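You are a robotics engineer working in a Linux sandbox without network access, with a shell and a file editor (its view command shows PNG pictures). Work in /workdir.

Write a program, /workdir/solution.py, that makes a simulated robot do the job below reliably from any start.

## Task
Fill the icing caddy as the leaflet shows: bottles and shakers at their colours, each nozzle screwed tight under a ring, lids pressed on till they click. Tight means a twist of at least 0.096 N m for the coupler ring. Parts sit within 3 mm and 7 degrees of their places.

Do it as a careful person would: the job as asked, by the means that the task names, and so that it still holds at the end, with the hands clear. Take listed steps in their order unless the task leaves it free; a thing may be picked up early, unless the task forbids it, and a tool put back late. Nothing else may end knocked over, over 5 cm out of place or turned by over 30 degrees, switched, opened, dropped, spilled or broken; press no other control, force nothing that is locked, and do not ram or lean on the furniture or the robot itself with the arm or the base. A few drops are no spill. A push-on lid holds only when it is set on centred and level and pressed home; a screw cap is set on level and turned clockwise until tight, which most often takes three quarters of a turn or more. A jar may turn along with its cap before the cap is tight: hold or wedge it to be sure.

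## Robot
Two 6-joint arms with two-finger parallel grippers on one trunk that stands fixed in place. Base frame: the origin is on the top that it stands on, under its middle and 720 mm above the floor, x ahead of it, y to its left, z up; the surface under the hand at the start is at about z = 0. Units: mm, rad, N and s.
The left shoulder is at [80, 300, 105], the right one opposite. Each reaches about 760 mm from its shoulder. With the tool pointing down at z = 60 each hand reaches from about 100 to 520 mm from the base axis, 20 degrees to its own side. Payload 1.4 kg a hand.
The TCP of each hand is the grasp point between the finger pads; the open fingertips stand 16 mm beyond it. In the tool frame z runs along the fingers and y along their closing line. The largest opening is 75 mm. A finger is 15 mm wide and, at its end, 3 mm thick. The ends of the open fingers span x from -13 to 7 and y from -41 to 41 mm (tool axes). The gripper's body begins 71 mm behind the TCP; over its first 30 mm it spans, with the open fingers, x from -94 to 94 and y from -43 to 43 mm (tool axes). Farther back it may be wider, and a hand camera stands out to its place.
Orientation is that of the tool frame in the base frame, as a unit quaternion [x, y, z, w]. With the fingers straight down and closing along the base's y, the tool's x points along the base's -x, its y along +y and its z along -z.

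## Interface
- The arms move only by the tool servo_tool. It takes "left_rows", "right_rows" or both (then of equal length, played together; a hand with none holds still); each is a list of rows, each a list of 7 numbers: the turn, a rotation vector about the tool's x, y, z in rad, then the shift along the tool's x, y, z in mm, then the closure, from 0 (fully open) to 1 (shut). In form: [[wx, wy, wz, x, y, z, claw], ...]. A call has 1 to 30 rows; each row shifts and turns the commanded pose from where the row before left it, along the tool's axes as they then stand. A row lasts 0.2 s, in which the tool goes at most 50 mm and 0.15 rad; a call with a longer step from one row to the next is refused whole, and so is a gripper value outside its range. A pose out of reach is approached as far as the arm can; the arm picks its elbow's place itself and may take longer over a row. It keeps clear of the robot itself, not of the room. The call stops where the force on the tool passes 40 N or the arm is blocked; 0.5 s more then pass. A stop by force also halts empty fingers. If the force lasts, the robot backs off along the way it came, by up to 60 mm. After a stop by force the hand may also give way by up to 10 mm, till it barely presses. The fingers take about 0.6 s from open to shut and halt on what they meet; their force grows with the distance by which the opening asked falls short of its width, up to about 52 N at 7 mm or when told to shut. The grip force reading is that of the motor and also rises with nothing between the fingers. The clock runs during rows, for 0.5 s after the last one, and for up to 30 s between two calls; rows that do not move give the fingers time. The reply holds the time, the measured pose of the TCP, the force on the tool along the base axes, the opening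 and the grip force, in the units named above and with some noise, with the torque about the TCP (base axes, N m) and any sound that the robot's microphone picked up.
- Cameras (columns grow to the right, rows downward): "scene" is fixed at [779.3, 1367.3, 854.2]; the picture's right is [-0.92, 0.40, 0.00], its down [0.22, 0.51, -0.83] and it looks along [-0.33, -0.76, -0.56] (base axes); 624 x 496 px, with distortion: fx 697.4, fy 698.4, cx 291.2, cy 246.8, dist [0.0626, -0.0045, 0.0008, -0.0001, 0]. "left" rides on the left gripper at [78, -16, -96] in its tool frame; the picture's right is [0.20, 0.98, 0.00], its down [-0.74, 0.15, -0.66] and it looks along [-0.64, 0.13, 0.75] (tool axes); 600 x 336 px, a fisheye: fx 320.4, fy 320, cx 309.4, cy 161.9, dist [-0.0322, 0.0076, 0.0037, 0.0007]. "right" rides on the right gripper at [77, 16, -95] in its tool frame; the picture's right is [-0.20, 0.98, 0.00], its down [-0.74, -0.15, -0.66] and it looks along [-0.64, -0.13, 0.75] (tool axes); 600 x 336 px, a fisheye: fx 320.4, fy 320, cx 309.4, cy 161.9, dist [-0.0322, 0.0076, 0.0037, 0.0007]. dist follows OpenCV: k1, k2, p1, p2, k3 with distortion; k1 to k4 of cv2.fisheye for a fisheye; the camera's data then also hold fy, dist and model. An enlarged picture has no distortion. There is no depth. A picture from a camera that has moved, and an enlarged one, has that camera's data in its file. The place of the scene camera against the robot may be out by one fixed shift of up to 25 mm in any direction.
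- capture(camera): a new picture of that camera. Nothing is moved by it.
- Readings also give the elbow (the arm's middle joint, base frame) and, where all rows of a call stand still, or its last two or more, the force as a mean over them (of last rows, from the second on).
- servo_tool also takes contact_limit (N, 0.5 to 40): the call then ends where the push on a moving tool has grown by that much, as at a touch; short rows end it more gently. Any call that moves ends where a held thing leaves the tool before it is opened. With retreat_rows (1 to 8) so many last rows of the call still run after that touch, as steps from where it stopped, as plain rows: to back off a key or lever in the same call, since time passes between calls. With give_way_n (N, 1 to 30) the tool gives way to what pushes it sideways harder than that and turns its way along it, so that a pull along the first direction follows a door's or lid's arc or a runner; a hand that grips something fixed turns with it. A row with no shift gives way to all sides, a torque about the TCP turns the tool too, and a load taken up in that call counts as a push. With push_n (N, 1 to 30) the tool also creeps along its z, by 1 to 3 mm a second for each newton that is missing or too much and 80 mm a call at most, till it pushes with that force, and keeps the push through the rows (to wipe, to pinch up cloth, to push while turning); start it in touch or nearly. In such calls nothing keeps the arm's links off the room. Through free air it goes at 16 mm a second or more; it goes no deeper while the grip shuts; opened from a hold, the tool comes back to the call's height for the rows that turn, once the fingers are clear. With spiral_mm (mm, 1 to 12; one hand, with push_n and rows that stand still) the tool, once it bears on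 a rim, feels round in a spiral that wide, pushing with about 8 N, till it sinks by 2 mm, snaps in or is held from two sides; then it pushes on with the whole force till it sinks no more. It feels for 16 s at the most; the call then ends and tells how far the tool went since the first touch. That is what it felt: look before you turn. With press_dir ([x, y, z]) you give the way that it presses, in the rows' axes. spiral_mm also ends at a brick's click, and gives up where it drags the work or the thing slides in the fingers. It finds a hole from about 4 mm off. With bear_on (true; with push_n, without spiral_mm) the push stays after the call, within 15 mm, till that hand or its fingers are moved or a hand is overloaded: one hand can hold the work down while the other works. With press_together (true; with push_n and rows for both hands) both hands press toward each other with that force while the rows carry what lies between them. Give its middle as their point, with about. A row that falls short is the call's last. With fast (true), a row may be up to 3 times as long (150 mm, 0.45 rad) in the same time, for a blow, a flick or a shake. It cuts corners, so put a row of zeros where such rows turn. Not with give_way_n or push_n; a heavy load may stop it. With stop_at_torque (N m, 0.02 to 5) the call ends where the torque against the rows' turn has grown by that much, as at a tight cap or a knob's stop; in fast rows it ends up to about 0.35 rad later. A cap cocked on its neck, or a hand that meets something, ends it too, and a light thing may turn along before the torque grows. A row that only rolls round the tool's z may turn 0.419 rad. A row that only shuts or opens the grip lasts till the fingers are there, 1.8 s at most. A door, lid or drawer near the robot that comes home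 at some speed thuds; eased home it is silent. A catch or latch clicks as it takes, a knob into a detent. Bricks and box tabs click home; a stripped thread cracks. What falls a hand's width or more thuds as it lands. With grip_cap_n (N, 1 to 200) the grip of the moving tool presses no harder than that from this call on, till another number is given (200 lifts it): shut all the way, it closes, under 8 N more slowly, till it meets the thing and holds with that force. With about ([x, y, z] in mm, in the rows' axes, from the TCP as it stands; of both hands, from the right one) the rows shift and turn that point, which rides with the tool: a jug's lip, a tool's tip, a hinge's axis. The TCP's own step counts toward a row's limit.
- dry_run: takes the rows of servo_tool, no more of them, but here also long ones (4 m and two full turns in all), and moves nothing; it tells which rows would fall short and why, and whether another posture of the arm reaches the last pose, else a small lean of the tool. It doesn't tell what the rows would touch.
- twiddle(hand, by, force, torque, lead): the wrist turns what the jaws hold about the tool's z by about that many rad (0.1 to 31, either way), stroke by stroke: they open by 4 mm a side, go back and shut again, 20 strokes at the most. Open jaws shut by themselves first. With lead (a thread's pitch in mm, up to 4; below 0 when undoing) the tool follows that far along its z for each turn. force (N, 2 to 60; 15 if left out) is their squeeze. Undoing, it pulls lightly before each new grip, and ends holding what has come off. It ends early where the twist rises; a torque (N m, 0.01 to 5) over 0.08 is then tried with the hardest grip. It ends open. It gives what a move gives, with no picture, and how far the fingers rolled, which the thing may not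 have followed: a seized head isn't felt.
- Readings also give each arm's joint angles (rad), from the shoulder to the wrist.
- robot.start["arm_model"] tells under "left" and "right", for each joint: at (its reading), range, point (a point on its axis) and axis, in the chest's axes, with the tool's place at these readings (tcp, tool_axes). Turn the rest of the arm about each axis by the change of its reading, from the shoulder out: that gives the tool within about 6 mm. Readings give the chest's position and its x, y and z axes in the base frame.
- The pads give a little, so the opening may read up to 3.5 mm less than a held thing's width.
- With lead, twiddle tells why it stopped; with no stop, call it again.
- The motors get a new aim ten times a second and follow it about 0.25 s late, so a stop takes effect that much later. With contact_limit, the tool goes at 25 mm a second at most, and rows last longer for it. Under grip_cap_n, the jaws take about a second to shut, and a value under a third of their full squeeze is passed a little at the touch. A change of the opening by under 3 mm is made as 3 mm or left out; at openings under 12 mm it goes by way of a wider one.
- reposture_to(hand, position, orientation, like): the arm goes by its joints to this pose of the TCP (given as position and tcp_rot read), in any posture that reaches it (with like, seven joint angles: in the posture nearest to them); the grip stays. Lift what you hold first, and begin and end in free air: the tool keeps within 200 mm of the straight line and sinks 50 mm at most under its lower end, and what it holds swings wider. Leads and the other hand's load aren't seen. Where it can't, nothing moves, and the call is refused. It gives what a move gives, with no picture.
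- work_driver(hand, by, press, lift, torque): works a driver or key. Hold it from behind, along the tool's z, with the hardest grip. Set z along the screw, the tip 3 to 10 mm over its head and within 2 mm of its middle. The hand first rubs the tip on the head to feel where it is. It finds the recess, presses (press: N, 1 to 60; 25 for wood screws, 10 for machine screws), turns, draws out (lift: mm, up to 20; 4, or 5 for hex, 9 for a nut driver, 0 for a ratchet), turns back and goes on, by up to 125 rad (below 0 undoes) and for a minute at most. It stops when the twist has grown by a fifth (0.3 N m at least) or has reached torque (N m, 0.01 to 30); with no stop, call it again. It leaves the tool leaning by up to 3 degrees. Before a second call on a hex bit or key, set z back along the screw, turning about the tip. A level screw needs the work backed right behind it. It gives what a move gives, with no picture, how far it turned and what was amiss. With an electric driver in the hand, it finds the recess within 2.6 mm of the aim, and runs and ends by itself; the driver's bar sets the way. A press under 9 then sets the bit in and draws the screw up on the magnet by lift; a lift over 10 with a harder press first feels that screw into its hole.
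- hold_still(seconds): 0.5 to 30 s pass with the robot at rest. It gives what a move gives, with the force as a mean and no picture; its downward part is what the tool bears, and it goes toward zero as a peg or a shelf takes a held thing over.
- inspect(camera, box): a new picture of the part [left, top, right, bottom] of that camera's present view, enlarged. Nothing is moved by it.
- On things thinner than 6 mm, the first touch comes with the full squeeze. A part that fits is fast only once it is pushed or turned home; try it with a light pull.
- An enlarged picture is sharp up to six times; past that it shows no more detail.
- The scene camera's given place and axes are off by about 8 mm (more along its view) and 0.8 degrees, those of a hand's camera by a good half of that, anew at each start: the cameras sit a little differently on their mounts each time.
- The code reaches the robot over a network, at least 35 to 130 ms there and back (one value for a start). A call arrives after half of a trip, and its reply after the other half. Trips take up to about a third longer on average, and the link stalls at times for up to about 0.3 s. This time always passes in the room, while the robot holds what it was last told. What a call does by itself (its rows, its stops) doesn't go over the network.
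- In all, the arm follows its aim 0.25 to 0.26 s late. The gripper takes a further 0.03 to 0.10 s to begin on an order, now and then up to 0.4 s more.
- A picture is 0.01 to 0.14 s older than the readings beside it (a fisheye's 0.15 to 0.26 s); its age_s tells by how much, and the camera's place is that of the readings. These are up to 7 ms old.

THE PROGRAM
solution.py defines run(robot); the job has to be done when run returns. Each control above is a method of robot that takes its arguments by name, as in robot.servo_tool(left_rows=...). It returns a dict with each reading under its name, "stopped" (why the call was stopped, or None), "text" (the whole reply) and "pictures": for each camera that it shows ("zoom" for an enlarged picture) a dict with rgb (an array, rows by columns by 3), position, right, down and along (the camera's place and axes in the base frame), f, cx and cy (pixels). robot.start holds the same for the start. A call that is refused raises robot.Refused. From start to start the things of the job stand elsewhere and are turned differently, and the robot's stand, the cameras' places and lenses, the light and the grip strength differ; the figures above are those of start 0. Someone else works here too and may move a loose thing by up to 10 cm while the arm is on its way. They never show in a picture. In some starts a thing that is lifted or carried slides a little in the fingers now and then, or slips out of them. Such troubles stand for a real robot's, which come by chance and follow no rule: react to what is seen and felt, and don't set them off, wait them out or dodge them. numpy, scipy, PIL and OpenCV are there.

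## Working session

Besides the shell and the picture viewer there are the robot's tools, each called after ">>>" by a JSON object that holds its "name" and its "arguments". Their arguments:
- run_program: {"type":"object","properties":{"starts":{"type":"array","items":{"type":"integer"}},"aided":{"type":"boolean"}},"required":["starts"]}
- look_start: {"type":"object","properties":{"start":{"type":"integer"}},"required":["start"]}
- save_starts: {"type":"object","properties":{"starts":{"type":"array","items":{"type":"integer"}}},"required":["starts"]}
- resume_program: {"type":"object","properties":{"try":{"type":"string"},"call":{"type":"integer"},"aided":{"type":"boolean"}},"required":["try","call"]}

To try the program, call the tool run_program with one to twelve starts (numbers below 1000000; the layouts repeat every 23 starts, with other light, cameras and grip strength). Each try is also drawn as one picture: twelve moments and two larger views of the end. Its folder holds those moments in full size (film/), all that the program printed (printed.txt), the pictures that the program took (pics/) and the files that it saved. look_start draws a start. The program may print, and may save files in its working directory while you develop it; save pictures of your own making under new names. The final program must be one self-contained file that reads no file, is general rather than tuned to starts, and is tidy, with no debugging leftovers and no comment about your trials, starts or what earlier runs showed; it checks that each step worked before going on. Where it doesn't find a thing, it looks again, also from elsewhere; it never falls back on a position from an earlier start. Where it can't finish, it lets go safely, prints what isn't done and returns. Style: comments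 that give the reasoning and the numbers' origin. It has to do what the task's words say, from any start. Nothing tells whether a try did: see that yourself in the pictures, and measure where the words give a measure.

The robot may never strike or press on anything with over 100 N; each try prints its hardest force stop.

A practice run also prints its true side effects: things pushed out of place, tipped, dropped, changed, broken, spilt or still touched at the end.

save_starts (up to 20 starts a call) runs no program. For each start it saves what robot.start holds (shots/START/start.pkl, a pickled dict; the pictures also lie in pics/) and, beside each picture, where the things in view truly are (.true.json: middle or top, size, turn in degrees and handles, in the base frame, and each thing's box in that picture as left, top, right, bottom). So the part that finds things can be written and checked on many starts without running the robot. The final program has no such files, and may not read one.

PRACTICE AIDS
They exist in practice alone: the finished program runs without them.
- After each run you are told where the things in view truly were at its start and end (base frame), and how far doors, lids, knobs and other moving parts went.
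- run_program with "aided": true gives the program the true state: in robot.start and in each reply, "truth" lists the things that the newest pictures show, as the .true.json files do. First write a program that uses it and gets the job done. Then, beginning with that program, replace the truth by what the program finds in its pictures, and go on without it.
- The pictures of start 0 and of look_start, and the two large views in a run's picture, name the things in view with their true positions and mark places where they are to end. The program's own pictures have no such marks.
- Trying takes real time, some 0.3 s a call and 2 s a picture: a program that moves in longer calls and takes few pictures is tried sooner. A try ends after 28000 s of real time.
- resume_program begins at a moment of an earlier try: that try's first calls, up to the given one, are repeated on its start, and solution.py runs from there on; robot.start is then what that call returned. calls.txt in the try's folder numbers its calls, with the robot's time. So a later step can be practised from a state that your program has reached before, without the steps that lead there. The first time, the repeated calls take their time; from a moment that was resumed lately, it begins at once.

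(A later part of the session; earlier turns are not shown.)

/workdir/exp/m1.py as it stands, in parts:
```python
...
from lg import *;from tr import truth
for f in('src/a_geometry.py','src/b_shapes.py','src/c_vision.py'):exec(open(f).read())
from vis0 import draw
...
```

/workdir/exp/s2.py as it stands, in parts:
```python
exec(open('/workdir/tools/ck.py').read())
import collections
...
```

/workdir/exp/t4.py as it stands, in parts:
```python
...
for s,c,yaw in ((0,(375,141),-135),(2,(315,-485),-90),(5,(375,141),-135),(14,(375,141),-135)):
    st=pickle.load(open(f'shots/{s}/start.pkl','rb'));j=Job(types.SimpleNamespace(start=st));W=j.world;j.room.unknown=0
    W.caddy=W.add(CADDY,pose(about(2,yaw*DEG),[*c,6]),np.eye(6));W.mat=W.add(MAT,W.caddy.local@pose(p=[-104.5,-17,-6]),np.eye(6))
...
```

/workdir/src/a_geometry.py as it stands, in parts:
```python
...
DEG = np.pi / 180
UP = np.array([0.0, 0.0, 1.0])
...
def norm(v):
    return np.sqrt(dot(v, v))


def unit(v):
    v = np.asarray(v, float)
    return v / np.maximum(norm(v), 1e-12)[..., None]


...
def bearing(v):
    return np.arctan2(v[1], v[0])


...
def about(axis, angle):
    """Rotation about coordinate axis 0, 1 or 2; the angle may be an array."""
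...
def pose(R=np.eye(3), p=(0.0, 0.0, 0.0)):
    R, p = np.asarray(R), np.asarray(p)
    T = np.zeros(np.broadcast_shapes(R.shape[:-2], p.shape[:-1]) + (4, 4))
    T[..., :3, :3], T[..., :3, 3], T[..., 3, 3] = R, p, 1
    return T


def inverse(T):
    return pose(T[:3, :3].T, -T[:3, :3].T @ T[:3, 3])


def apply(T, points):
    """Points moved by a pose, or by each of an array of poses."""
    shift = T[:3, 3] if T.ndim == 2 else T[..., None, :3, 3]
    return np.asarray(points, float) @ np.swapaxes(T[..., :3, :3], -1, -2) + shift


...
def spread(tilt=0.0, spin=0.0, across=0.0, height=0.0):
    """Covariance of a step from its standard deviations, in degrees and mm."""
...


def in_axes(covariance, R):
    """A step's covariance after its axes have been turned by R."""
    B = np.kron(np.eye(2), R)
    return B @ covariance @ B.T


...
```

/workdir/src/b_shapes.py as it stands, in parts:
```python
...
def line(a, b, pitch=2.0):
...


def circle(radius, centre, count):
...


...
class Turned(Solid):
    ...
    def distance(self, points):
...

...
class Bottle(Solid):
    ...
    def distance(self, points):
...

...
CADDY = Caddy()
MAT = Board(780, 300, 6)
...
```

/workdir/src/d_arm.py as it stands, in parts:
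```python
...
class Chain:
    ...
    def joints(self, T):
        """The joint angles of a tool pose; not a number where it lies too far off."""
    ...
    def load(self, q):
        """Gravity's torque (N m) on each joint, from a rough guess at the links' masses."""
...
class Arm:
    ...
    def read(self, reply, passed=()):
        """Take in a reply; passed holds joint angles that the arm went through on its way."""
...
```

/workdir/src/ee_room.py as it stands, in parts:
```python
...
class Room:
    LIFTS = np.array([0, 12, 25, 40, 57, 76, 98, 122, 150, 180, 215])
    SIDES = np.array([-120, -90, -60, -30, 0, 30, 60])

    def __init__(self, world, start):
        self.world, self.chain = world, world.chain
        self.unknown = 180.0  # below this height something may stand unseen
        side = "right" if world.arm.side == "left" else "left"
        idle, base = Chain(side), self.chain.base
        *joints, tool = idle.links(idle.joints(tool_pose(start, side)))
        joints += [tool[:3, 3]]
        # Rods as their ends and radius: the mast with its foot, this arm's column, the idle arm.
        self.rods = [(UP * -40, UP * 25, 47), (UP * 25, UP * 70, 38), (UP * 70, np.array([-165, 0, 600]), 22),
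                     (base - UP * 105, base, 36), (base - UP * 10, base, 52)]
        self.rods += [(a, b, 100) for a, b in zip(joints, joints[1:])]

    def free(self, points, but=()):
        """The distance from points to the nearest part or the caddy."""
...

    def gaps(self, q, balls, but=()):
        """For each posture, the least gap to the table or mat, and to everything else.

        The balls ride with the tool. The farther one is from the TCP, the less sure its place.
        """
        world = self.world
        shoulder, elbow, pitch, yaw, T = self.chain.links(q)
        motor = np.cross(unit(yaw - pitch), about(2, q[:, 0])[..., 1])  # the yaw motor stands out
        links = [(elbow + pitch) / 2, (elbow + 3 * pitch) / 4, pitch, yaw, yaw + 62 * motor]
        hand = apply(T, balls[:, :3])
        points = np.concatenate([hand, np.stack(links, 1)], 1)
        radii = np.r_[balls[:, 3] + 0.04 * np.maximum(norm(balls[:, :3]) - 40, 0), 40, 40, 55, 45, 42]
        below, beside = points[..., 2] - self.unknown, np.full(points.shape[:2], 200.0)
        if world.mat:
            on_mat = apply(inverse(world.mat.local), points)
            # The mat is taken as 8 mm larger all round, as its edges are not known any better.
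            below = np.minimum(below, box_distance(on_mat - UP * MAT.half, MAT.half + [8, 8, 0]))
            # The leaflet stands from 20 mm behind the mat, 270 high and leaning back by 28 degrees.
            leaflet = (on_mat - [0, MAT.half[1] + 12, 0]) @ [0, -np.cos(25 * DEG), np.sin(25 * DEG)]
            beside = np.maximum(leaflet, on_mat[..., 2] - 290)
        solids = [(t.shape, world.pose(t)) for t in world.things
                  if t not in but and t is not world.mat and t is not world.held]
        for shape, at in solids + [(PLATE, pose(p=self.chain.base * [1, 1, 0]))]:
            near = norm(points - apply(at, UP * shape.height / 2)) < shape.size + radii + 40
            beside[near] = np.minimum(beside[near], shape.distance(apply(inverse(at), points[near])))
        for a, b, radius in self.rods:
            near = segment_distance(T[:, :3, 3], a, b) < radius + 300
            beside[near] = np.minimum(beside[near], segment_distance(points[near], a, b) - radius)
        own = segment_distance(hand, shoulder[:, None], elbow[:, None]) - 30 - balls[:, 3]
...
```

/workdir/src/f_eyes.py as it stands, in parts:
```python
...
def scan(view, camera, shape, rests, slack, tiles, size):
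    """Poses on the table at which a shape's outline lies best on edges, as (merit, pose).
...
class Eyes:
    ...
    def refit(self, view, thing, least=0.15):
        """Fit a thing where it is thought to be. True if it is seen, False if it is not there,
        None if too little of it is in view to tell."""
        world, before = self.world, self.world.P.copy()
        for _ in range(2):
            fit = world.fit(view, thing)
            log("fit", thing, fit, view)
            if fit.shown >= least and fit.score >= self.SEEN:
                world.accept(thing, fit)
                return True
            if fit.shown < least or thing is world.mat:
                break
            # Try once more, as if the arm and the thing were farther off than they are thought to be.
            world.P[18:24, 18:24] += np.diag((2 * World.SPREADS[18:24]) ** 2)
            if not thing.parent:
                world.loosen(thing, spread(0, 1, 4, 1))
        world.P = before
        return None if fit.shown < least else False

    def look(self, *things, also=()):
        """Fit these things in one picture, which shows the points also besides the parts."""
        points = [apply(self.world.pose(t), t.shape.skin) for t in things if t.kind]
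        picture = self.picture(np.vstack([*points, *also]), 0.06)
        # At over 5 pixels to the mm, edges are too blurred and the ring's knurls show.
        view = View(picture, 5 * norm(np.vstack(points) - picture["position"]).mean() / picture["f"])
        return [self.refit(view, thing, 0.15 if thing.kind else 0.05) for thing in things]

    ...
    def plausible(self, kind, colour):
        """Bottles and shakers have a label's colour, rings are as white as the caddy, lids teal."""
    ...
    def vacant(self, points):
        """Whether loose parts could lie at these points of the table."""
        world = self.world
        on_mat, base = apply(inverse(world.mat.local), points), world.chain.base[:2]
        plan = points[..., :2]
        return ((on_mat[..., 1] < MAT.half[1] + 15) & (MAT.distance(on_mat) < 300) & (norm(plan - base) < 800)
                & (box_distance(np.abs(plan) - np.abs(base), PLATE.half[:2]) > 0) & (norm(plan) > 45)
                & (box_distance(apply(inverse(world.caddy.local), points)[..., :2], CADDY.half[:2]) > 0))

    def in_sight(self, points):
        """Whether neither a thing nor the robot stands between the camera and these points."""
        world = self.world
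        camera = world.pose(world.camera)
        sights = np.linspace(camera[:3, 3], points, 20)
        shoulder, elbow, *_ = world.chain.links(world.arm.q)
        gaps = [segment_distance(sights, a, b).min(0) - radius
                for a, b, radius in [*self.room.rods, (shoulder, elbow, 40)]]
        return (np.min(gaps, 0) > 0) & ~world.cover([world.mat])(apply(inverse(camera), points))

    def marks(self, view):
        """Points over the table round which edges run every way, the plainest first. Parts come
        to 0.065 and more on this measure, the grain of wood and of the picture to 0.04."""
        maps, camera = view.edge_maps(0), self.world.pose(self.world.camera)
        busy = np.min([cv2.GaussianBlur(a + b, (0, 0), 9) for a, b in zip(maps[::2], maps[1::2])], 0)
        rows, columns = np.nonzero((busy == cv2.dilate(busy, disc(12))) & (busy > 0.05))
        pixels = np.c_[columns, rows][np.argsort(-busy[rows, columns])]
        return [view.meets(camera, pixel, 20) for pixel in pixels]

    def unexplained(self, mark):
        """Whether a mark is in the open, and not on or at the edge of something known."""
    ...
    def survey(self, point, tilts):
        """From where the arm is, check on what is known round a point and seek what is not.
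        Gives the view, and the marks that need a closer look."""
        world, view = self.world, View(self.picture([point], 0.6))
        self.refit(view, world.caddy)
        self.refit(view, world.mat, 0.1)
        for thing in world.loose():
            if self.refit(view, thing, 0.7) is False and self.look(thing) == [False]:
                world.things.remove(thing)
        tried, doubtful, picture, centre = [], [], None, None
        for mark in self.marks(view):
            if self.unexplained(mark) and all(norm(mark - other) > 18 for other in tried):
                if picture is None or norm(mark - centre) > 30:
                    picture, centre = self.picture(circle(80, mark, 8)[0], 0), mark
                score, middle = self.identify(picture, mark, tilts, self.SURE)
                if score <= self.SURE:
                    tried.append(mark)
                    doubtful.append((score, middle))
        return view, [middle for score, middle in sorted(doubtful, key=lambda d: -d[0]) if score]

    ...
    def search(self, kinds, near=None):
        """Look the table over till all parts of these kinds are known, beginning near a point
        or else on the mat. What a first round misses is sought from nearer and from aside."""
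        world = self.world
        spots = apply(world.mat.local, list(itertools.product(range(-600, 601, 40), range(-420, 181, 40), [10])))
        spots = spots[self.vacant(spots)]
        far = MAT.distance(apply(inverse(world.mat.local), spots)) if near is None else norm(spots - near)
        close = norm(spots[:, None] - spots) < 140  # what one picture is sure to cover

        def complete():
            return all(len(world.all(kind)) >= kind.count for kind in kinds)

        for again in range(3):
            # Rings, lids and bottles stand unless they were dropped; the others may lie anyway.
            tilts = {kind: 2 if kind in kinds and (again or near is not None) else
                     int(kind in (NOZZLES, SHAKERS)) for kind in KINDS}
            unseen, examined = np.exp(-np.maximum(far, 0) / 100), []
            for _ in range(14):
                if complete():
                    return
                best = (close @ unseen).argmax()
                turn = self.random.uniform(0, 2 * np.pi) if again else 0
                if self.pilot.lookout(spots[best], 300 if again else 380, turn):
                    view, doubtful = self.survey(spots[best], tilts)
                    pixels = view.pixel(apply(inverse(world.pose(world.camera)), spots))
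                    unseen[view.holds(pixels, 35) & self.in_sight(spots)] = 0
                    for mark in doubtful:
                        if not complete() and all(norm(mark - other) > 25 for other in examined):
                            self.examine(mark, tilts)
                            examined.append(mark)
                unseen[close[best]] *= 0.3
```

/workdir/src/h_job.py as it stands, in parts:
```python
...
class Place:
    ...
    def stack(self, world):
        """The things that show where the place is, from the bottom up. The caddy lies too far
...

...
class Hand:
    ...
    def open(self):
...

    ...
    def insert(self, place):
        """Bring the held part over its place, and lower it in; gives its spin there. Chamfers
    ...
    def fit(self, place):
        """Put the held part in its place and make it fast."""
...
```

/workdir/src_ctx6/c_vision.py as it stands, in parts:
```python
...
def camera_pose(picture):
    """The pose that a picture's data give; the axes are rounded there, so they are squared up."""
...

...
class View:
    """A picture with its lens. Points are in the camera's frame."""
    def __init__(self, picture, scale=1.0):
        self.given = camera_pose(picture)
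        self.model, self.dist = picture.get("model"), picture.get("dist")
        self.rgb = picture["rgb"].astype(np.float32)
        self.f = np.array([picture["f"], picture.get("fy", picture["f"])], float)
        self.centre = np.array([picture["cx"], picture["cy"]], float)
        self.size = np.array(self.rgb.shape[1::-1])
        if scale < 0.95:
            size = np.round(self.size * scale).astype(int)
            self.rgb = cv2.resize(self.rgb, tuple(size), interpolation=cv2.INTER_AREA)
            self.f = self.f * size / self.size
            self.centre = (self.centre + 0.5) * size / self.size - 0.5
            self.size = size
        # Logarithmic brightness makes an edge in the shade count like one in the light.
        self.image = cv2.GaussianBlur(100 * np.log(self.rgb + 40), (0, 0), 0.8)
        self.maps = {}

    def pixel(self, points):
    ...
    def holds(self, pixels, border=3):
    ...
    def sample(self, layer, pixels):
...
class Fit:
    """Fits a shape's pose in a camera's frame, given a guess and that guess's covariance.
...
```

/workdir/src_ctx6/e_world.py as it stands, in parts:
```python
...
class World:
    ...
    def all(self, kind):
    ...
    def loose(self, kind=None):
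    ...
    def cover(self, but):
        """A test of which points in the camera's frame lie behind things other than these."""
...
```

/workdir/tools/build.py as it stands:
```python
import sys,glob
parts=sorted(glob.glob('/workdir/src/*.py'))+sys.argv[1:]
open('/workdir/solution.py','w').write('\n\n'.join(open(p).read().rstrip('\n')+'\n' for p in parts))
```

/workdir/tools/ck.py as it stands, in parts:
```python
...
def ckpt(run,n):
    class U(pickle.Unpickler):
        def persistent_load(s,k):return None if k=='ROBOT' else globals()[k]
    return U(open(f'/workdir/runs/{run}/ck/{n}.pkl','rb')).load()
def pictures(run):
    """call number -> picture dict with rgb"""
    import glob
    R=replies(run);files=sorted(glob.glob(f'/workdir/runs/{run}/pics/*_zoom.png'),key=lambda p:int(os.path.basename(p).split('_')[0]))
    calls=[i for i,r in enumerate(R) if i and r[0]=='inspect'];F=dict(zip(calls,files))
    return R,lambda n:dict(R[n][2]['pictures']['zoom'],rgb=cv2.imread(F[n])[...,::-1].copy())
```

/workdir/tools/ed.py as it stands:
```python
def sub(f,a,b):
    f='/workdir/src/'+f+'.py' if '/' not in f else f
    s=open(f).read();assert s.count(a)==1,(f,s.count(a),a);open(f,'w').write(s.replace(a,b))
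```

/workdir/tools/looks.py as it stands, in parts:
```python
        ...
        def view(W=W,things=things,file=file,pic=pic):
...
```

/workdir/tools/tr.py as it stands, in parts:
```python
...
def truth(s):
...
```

```bash
cd /workdir && cat > exp/s3.py <<'E'
exec(open('/workdir/tools/ck.py').read())
out=[];res={}
for s in range(23):
    if s==20:continue
    st=pickle.load(open(f'shots/{s}/start.pkl','rb'));p=st['pictures']['scene'];cam=camera_pose(p);v=View(p)
    P=np.array([t['centre'] for t in truth(s) if 'ring' in t['name'] or 'lid' in t['name']]).mean(0)
    Q=np.array([t['centre'] for t in truth(s) if 'bottle' in t['name']]).mean(0)
    c=v.pixel(apply(inverse(cam),0.7*P+0.3*Q));a0=bearing(P-Q)/DEG
    rests=[pose(about(2,a*DEG)) for a in np.arange(a0-15,a0+30,3)]
    tiles=[c+[i,j] for i in(-40,40) for j in(-40,40)]
    doubt=in_axes(spread(0.5,2,4,8),cam[:3,:3].T)
    fits=[Fit(v,CADDY,inverse(cam)@T,doubt,None,2) for _,T in scan(v,cam,CADDY,rests,2,tiles,80)]
    f=max(fits,key=lambda f:f.merit);res[s]=f.pose
    # leaflet plane rectified: x -520..320, u -20..330 ; foot y=159,z=-6, lean 28
    X,U=np.meshgrid(np.arange(-520,320,2.),np.arange(330,-30,-2.))
    pts=np.stack([X,159+U*np.sin(28*DEG),-6+U*np.cos(28*DEG)],-1)
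    im=v.sample(v.rgb,v.pixel(apply(f.pose,pts)))[...,::-1].astype(np.uint8).copy()
    for x in range(-500,301,100):cv2.line(im,((x+520)//2,150),((x+520)//2,180),(0,0,255) if x else (255,0,0),1)
    cv2.putText(im,'%d %.2f'%(s,f.score),(2,20),0,.6,(255,0,0),2);out.append(im)
while len(out)%4:out.append(0*out[0])
cv2.imwrite('v/a.png',np.vstack([np.hstack(out[i:i+4]) for i in range(0,len(out),4)]))
pickle.dump(res,open('exp/caddy_scene.pkl','wb'))
E
export OPENBLAS_NUM_THREADS=1; timeout 500 python3 exp/s3.py
```

```text
(no output)
```

View /workdir/v/a.png

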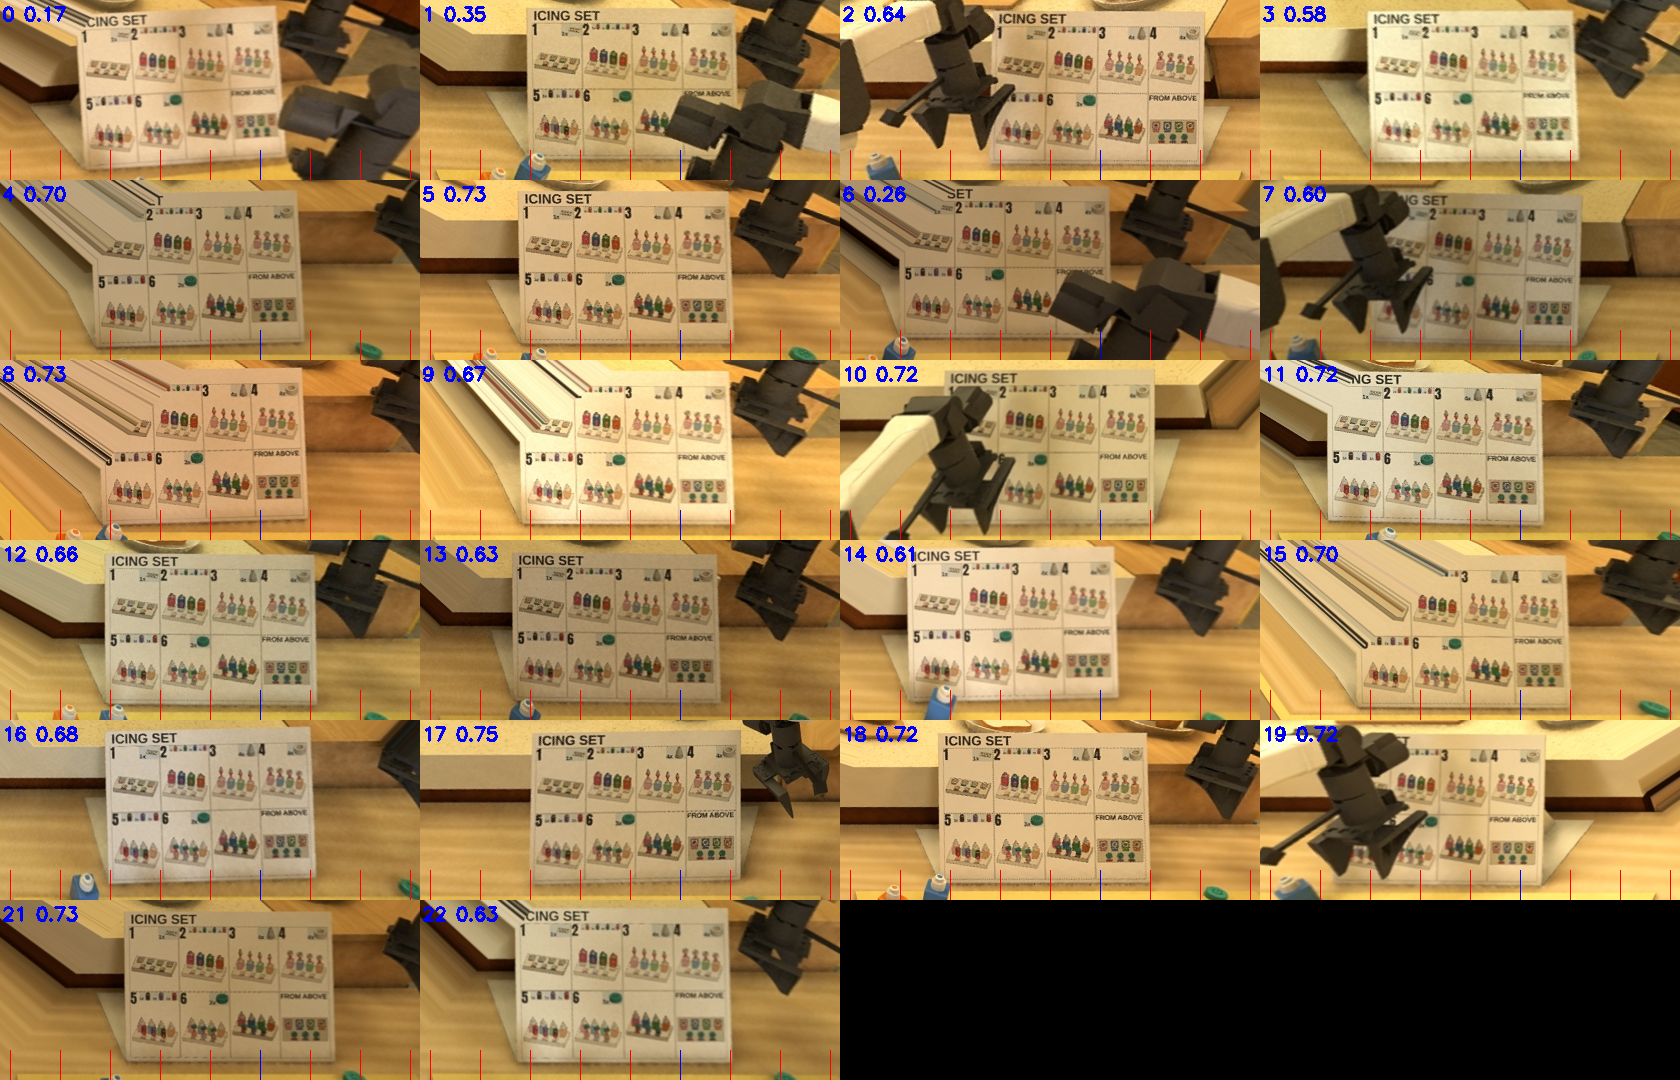

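```bash
cd /workdir && ls runs | tr '\n' ' '; cat > exp/s4.py <<'E'
exec(open('/workdir/tools/ck.py').read())
X=np.arange(-600,601,5.)
import matplotlib;matplotlib.use('Agg');import matplotlib.pyplot as plt
runs=sys.argv[1:]
fig,ax=plt.subplots(len(runs),1,figsize=(14,2.2*len(runs)))
for run,a in zip(runs,ax):
    R,pic=pictures(run);n0=min(int(f.split('.')[0]) for f in os.listdir(f'runs/{run}/ck'));j=ckpt(run,n0);W=j.world
    for n in range(2,n0):
        if R[n][0]!='inspect':continue
        b=R[n][1]['box']
        if b[2]-b[0]<200:continue
        p=pic(n);W.arm.q=W.arm.chain.joints(camera_pose(p)@inverse(W.given_mount));W.arm.opening=0;v=View(p)
        cam=W.pose(W.camera)
        strip=apply(W.mat.local,[[x,170+0.53*z,z] for x in X for z in(15,25,35)]).reshape(-1,3,3)
        px=v.pixel(apply(inverse(cam),strip));seen=v.holds(px).all(1)&j.eyes.in_sight(strip[:,1])
        d=norm(unit(np.median(v.sample(v.rgb,px),1))-j.eyes.white)
        a.plot(X[seen],d[seen],'.',ms=3)
    a.set_title(run,fontsize=8);a.set_xlim(-600,600);a.set_ylim(0,.4);a.grid()
plt.tight_layout();plt.savefig('v/a.png',dpi=90)
E
python3 -c "import matplotlib; print(matplotlib.__version__)"
```

```text
003_start2 004_start3 005_start3 006_start20 007_start2 007_start3 007_start8 008_start2 008_start3 009_start0 009_start2 009_start3 010_start2 010_start3 011_start0 011_start2 012_start0 012_start14 012_start18 012_start2 012_start5 012_start7 013_start7 013_start8 014_start4 014_start7 014_start8 015_start7 015_start8 016_start7 016_start8 017_start7 018_start7 019_start7 020_start7 021_start7 022_start0 022_start3 022_start7 022_start8 023_start3 024_start0 024_start7 025_start0 025_start1 025_start2 025_start3 025_start7 025_start8 026_start1 027_start1 028_start1 029_start7 030_start10 030_start2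 030_start4 030_start7 Traceback (most recent call last):
  File "<string>", line 1, in <module>
    import matplotlib; print(matplotlib.__version__)
    ^^^^^^^^^^^^^^^^^
ModuleNotFoundError: No module named 'matplotlib'
```

```bash
cd /workdir && cat > exp/s4.py <<'E'
exec(open('/workdir/tools/ck.py').read())
X=np.arange(-600,601,5.)
runs=sys.argv[1:];ims=[]
for run in runs:
    o=np.full((170,1210,3),255,np.uint8)
    for y in (0,.1,.2,.3):cv2.line(o,(0,int(165-400*y)),(1210,int(165-400*y)),(200,200,200))
    for x in range(0,1201,100):cv2.line(o,(x,0),(x,170),(200,200,200))
    R,pic=pictures(run);n0=min(int(f.split('.')[0]) for f in os.listdir(f'runs/{run}/ck'));j=ckpt(run,n0);W=j.world;k=0
    for n in range(2,n0):
        if R[n][0]!='inspect':continue
        b=R[n][1]['box']
        if b[2]-b[0]<200:continue
        p=pic(n);W.arm.q=W.arm.chain.joints(camera_pose(p)@inverse(W.given_mount));W.arm.opening=0;v=View(p)
        cam=W.pose(W.camera)
        strip=apply(W.mat.local,[[x,170+0.53*z,z] for x in X for z in(15,25,35)]).reshape(-1,3,3)
        px=v.pixel(apply(inverse(cam),strip));seen=v.holds(px).all(1)&j.eyes.in_sight(strip[:,1])
        d=norm(unit(np.median(v.sample(v.rgb,px),1))-j.eyes.white);k+=1
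        col=[int(c) for c in np.random.default_rng(k).integers(0,200,3)]
        for x,y in zip(X[seen],d[seen]):cv2.circle(o,(int(x+600),int(165-400*y)),2,col,-1)
    cv2.putText(o,run,(2,15),0,.5,(0,0,0));ims.append(o)
cv2.imwrite('v/a.png',np.vstack(ims))
E
export OPENBLAS_NUM_THREADS=1; timeout 500 python3 exp/s4.py 030_start4 030_start10 025_start0 025_start1 025_start2 025_start3 025_start7 025_start8
```

```text
(no output)
```

View /workdir/v/a.png

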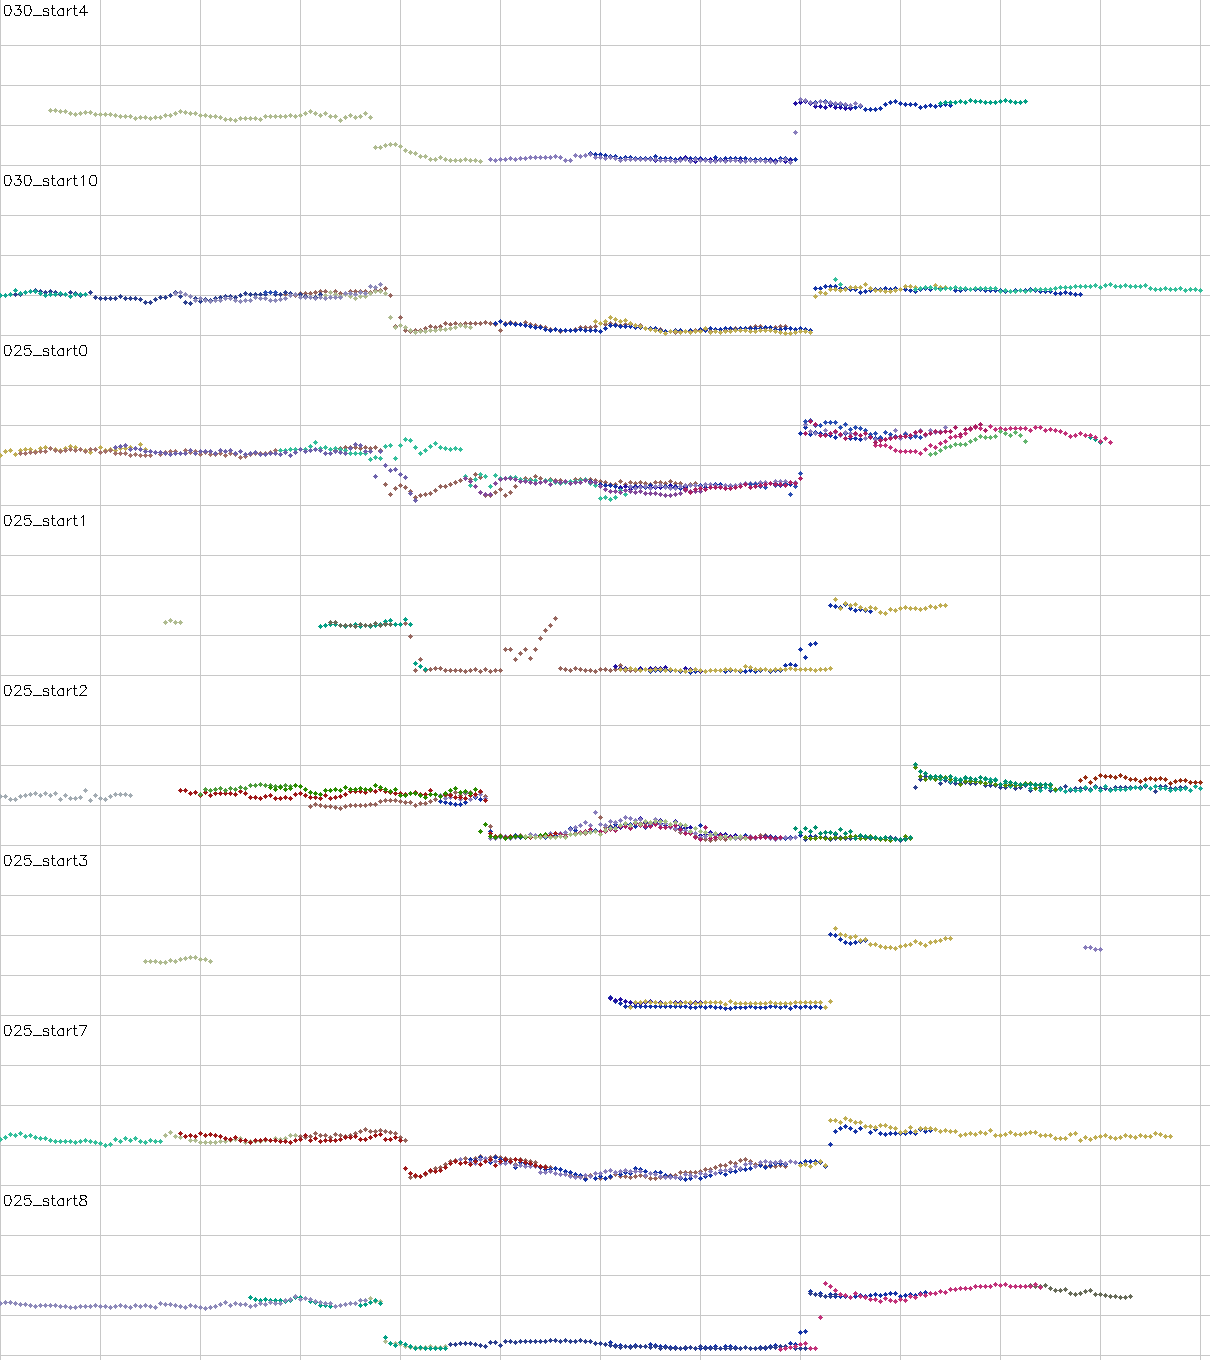

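```bash
cd /workdir && sed -i 's|d=norm(unit(np.median(v.sample(v.rgb,px),1))-j.eyes.white)|c=np.median(v.sample(v.rgb,px),1)/j.eyes.white;d=(c[:,2]/c[:,0]-0.5)/2|' exp/s4.py && export OPENBLAS_NUM_THREADS=1; timeout 500 python3 exp/s4.py 030_start4 030_start10 025_start0 025_start1 025_start2 025_start3 025_start7 025_start8
```

```text
/workdir/exp/s4.py:17: RuntimeWarning: invalid value encountered in divide
  c=np.median(v.sample(v.rgb,px),1)/j.eyes.white;d=(c[:,2]/c[:,0]-0.5)/2;k+=1
```

View /workdir/v/a.png

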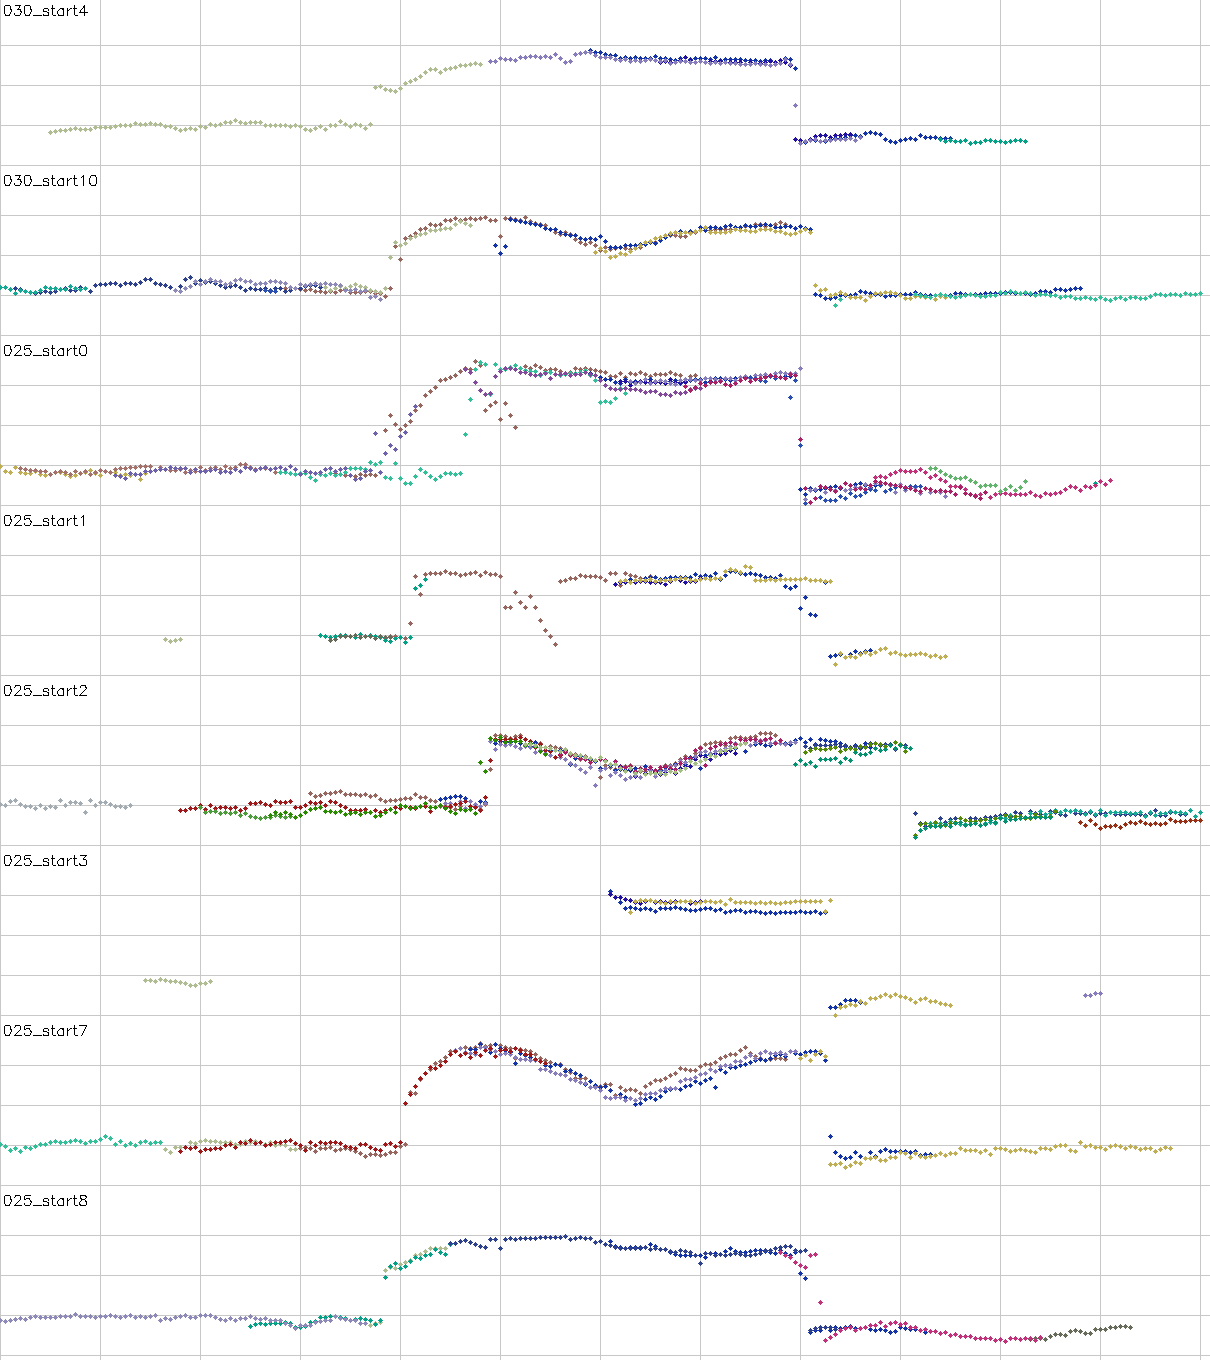

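```bash
cd /workdir && cat > /tmp/e1.py <<'E'
import sys;sys.path.insert(0,'tools')
from ed import sub
sub('ee_room','''    SIDES = np.array([-120, -90, -60, -30, 0, 30, 60])
''','''    SIDES = np.array([-120, -90, -60, -30, 0, 30, 60])
    ALONG = np.arange(-600, 601, 5)  # places along the mat's back edge
''')
sub('ee_room','''        self.unknown = 180.0  # below this height something may stand unseen
''','''        self.unknown = 180.0  # below this height something may stand unseen
        self.paper = np.zeros(len(self.ALONG))  # votes for and against the leaflet at each place
''')
sub('ee_room','''    def gaps(self, q, balls, but=()):''','''    def behind(self, points):
        """The distance from points to the leaflet on its stand, or to the counter beyond it.

        The leaflet is 420 wide and 270 high, and leans back by 28 degrees from 20 mm behind the
        mat. It is taken to fill every stretch that suits the votes, and all till it has been seen.
        """
        x, y, z = np.moveaxis(apply(inverse(self.world.mat.local), points), -1, 0)
        merit = np.convolve(np.sign(self.paper), np.ones(85), "same")
        middles = self.ALONG[(merit > merit.max() - 2.5) | (merit.max() < 20)]
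        front = (MAT.half[1] + 12 - y) * np.cos(25 * DEG) + z * np.sin(25 * DEG)
        aside = np.maximum(middles[0] - x, x - middles[-1]) - 215
        return np.maximum(np.clip(aside, front, front + 180), z - 290)

    def gaps(self, q, balls, but=()):''')
sub('ee_room','''            # The leaflet stands from 20 mm behind the mat, 270 high and leaning back by 28 degrees.
            leaflet = (on_mat - [0, MAT.half[1] + 12, 0]) @ [0, -np.cos(25 * DEG), np.sin(25 * DEG)]
            beside = np.maximum(leaflet, on_mat[..., 2] - 290)
''','''            beside = self.behind(points)
''')
sub('f_eyes','''        return ((on_mat[..., 1] < MAT.half[1] + 15) & (MAT.distance(on_mat) < 300) & (norm(plan - base) < 800)''',
'''        return ((self.room.behind(points) > 0) & (MAT.distance(on_mat) < 300) & (norm(plan - base) < 800)''')
sub('f_eyes','''                for a, b, radius in [*self.room.rods, (shoulder, elbow, 40)]]
        return (np.min(gaps, 0) > 0) & ~world.cover([world.mat])(apply(inverse(camera), points))
''','''                for a, b, radius in [*self.room.rods, (shoulder, elbow, 40)]]
        return (np.min(gaps, 0) > 0) & ~world.cover([world.mat])(apply(inverse(camera), points))

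    def seek_leaflet(self, view):
        """Vote on where the leaflet's blank foot is. Beside the caddy's white, wood has at most
        0.75 as much blue to its red, and paper at least 0.85."""
        world = self.world
        strip = apply(world.mat.local, [[(x, 170 + 0.53 * z, z) for z in (15, 25, 35)] for x in Room.ALONG])
        pixels = view.pixel(apply(inverse(world.pose(world.camera)), strip))
        seen = view.holds(pixels).all(1) & self.in_sight(strip[:, 1])
        red, _, blue = (np.median(view.sample(view.rgb, pixels), 1) / self.white).T
        self.room.paper += seen * np.sign(blue - 0.8 * red)
''')
sub('f_eyes','''        return self.vacant(mark) and self.in_sight(mark + circle(4, UP * 0, 6)[0]).all() \\
            and self.room.free(mark - UP * 12) > 3
''','''        sight = np.linspace(self.world.pose(self.world.camera)[:3, 3], mark, 40)
        return (self.vacant(mark) and self.in_sight(circle(4, mark, 6)[0]).all()
                and self.room.free(mark - UP * 12) > 3 and self.room.behind(sight).min() > -5)
''')
sub('f_eyes','''        self.refit(view, world.mat, 0.1)
''','''        self.refit(view, world.mat, 0.1)
        self.seek_leaflet(view)
''')
sub('f_eyes','''itertools.product(range(-600, 601, 40), range(-420, 181, 40), [10])))
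        spots = spots[self.vacant(spots)]
''','''itertools.product(range(-600, 601, 40), range(-420, 301, 40), [10])))
''')
sub('f_eyes','''                best = (close @ unseen).argmax()
''','''                vacant = self.vacant(spots)
                best = (vacant * (close @ (vacant * unseen))).argmax()
''')
sub('f_eyes','''                    unseen[view.holds(pixels, 35) & self.in_sight(spots)] = 0
''','''                    unseen[view.holds(pixels, 35) & self.in_sight(spots) & self.vacant(spots)] = 0
''')
sub('f_eyes','''            if fit.shown >= least and fit.score >= self.SEEN:
''','''            if fit.shown >= least and fit.score >= self.SEEN and not self.mistaken(view, thing, fit):
''')
sub('f_eyes','''    def look(self, *things, also=()):''','''    def mistaken(self, view, thing, fit):
        """Whether a loose part's fit is only fair and the colour wrong, as on the mat's edge."""
        if fit.score > self.SURE or thing not in self.world.loose():
            return False
        colour = self.colour(view, fit.pose, thing.kind.paint, [thing])
        return colour is not None and not self.plausible(thing.kind, colour)

    def look(self, *things, also=()):''')
sub('c_vision','''        self.given = camera_pose(picture)
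''','')
E
python3 /tmp/e1.py; grep -n "given\b" src/*.py; python3 tools/build.py exp/devlog.py exp/main.py; python3 tools/lint.py; cat exp/main.py
```

```text
src/c_vision.py:132:    """Fits a shape's pose in a camera's frame, given a guess and that guess's covariance.
src/e_world.py:143:        """Take in a measurement of a relative pose, given in information form about a guess."""
src/ef_pilot.py:12:        """The hand's balls, and those of a load given as a shape and its pose in the hand."""
attr? P copy 1324
unused ['__getattr__', 'persistent_id', 'persistent_load']
def run(robot):
    robot=Rec(robot);j=J[0]=resumed(robot)
    try:
        if not j:j=J[0]=Job(robot);j.begin();say('cpu',time.process_time(),{k.name:len(j.world.all(k)) for k in KINDS})
        say('caddy',j.world.caddy.local[:3,3],bearing(j.world.caddy.local[:3,0])/DEG)
        j.work()
        j.finish()
        say('caddy',j.world.caddy.local[:3,3],bearing(j.world.caddy.local[:3,0])/DEG)
    except Abort:print('ABORT')
    except Exception:
        say(traceback.format_exc());print('CRASH',traceback.format_exc()[-300:])
    print('undone',len([p.name for p in j.places if not p.done]),'cpu',int(time.process_time()))
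```

```bash
cd /workdir && python3 - <<'E'
import re
s=open('exp/main.py').read()
if 'PATCH' not in s:
    s=s.replace("    try:\n","    if j and not hasattr(j.room,'paper'):j.room.paper=np.zeros(241) #PATCH\n    try:\n",1)
    open('exp/main.py','w').write(s)
E
python3 tools/build.py exp/devlog.py exp/main.py; echo "030_start4 948" > exp/resume.txt
```

```text
(no output)
```

>>> {"name": "resume_program", "arguments": {"try": "030_start4", "call": 948}}

```text
start 4: the program ran to its end; ended at 1731 s after 71 calls; force stops 0; side effects: none; picture: runs/031_start4/film.png
truly, at the start (base frame, mm): sprinkle shaker middle [581.0, 574.0, 32.0], turned 136.0 degrees; icing bottle middle [591.0, 485.0, 49.0], turned 171.0 degrees; icing nozzle middle [263.0, 447.0, 16.0], turned -53.0 degrees; icing bottle middle [658.0, 410.0, 49.0], turned -135.0 degrees; icing nozzle middle [185.0, 360.0, 16.0], turned 102.0 degrees; icing bottle middle [663.0, 553.0, 49.0], turned 113.0 degrees; icing nozzle middle [133.0, 332.0, 16.0], turned 118.0 degrees; icing bottle middle [718.0, 470.0, 49.0], turned -135.0 degrees; icing nozzle middle [159.0, 226.0, 22.0], turned -76.0 degrees; sprinkle shaker middle [473.0, 664.0, 26.0], turned 131.0 degrees; sprinkle shaker middle [505.0, 489.0, 32.0], turned -161.0 degrees; coupler ring middle [209.0, 124.0, 14.0], turned -135.0 degrees; coupler ring middle [159.0, 74.0, 14.0], turned -135.0 degrees; coupler ring middle [161.0, 151.0, 14.0], turned 50.0 degrees; coupler ring middle [110.0, 124.0, 14.0], turned -135.0 degrees; shaker lid middle [258.0, 74.0, 13.0], turned -135.0 degrees
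truly, at the end (base frame, mm): sprinkle shaker middle [353.0, 234.0, 38.0], turned 99.0 degrees; icing bottle middle [467.0, 255.0, 55.0], turned 133.0 degrees; icing nozzle middle [467.0, 255.0, 106.0], turned -92.0 degrees; icing bottle middle [421.0, 211.0, 55.0], turned -136.0 degrees; icing nozzle middle [421.0, 211.0, 106.0], turned 12.0 degrees; icing bottle middle [376.0, 165.0, 55.0], turned 44.0 degrees; icing nozzle middle [331.0, 120.0, 106.0], turned 105.0 degrees; icing bottle middle [331.0, 120.0, 55.0], turned -134.0 degrees; icing nozzle middle [375.0, 165.0, 106.0], turned 165.0 degrees; sprinkle shaker middle [398.0, 279.0, 38.0], turned -172.0 degrees; sprinkle shaker middle [308.0, 188.0, 38.0], turned 152.0 degrees; coupler ring middle [421.0, 211.0, 88.0], turned -101.0 degrees; coupler ring middle [467.0, 255.0, 88.0], turned -52.0 degrees; coupler ring middle [376.0, 165.0, 88.0], turned 45.0 degrees; coupler ring middle [331.0, 120.0, 88.0], turned 2.0 degrees; shaker lid middle [398.0, 279.0, 63.0], turned -5.0 degrees
a lid is no longer where it was
undone 0 cpu 13
```

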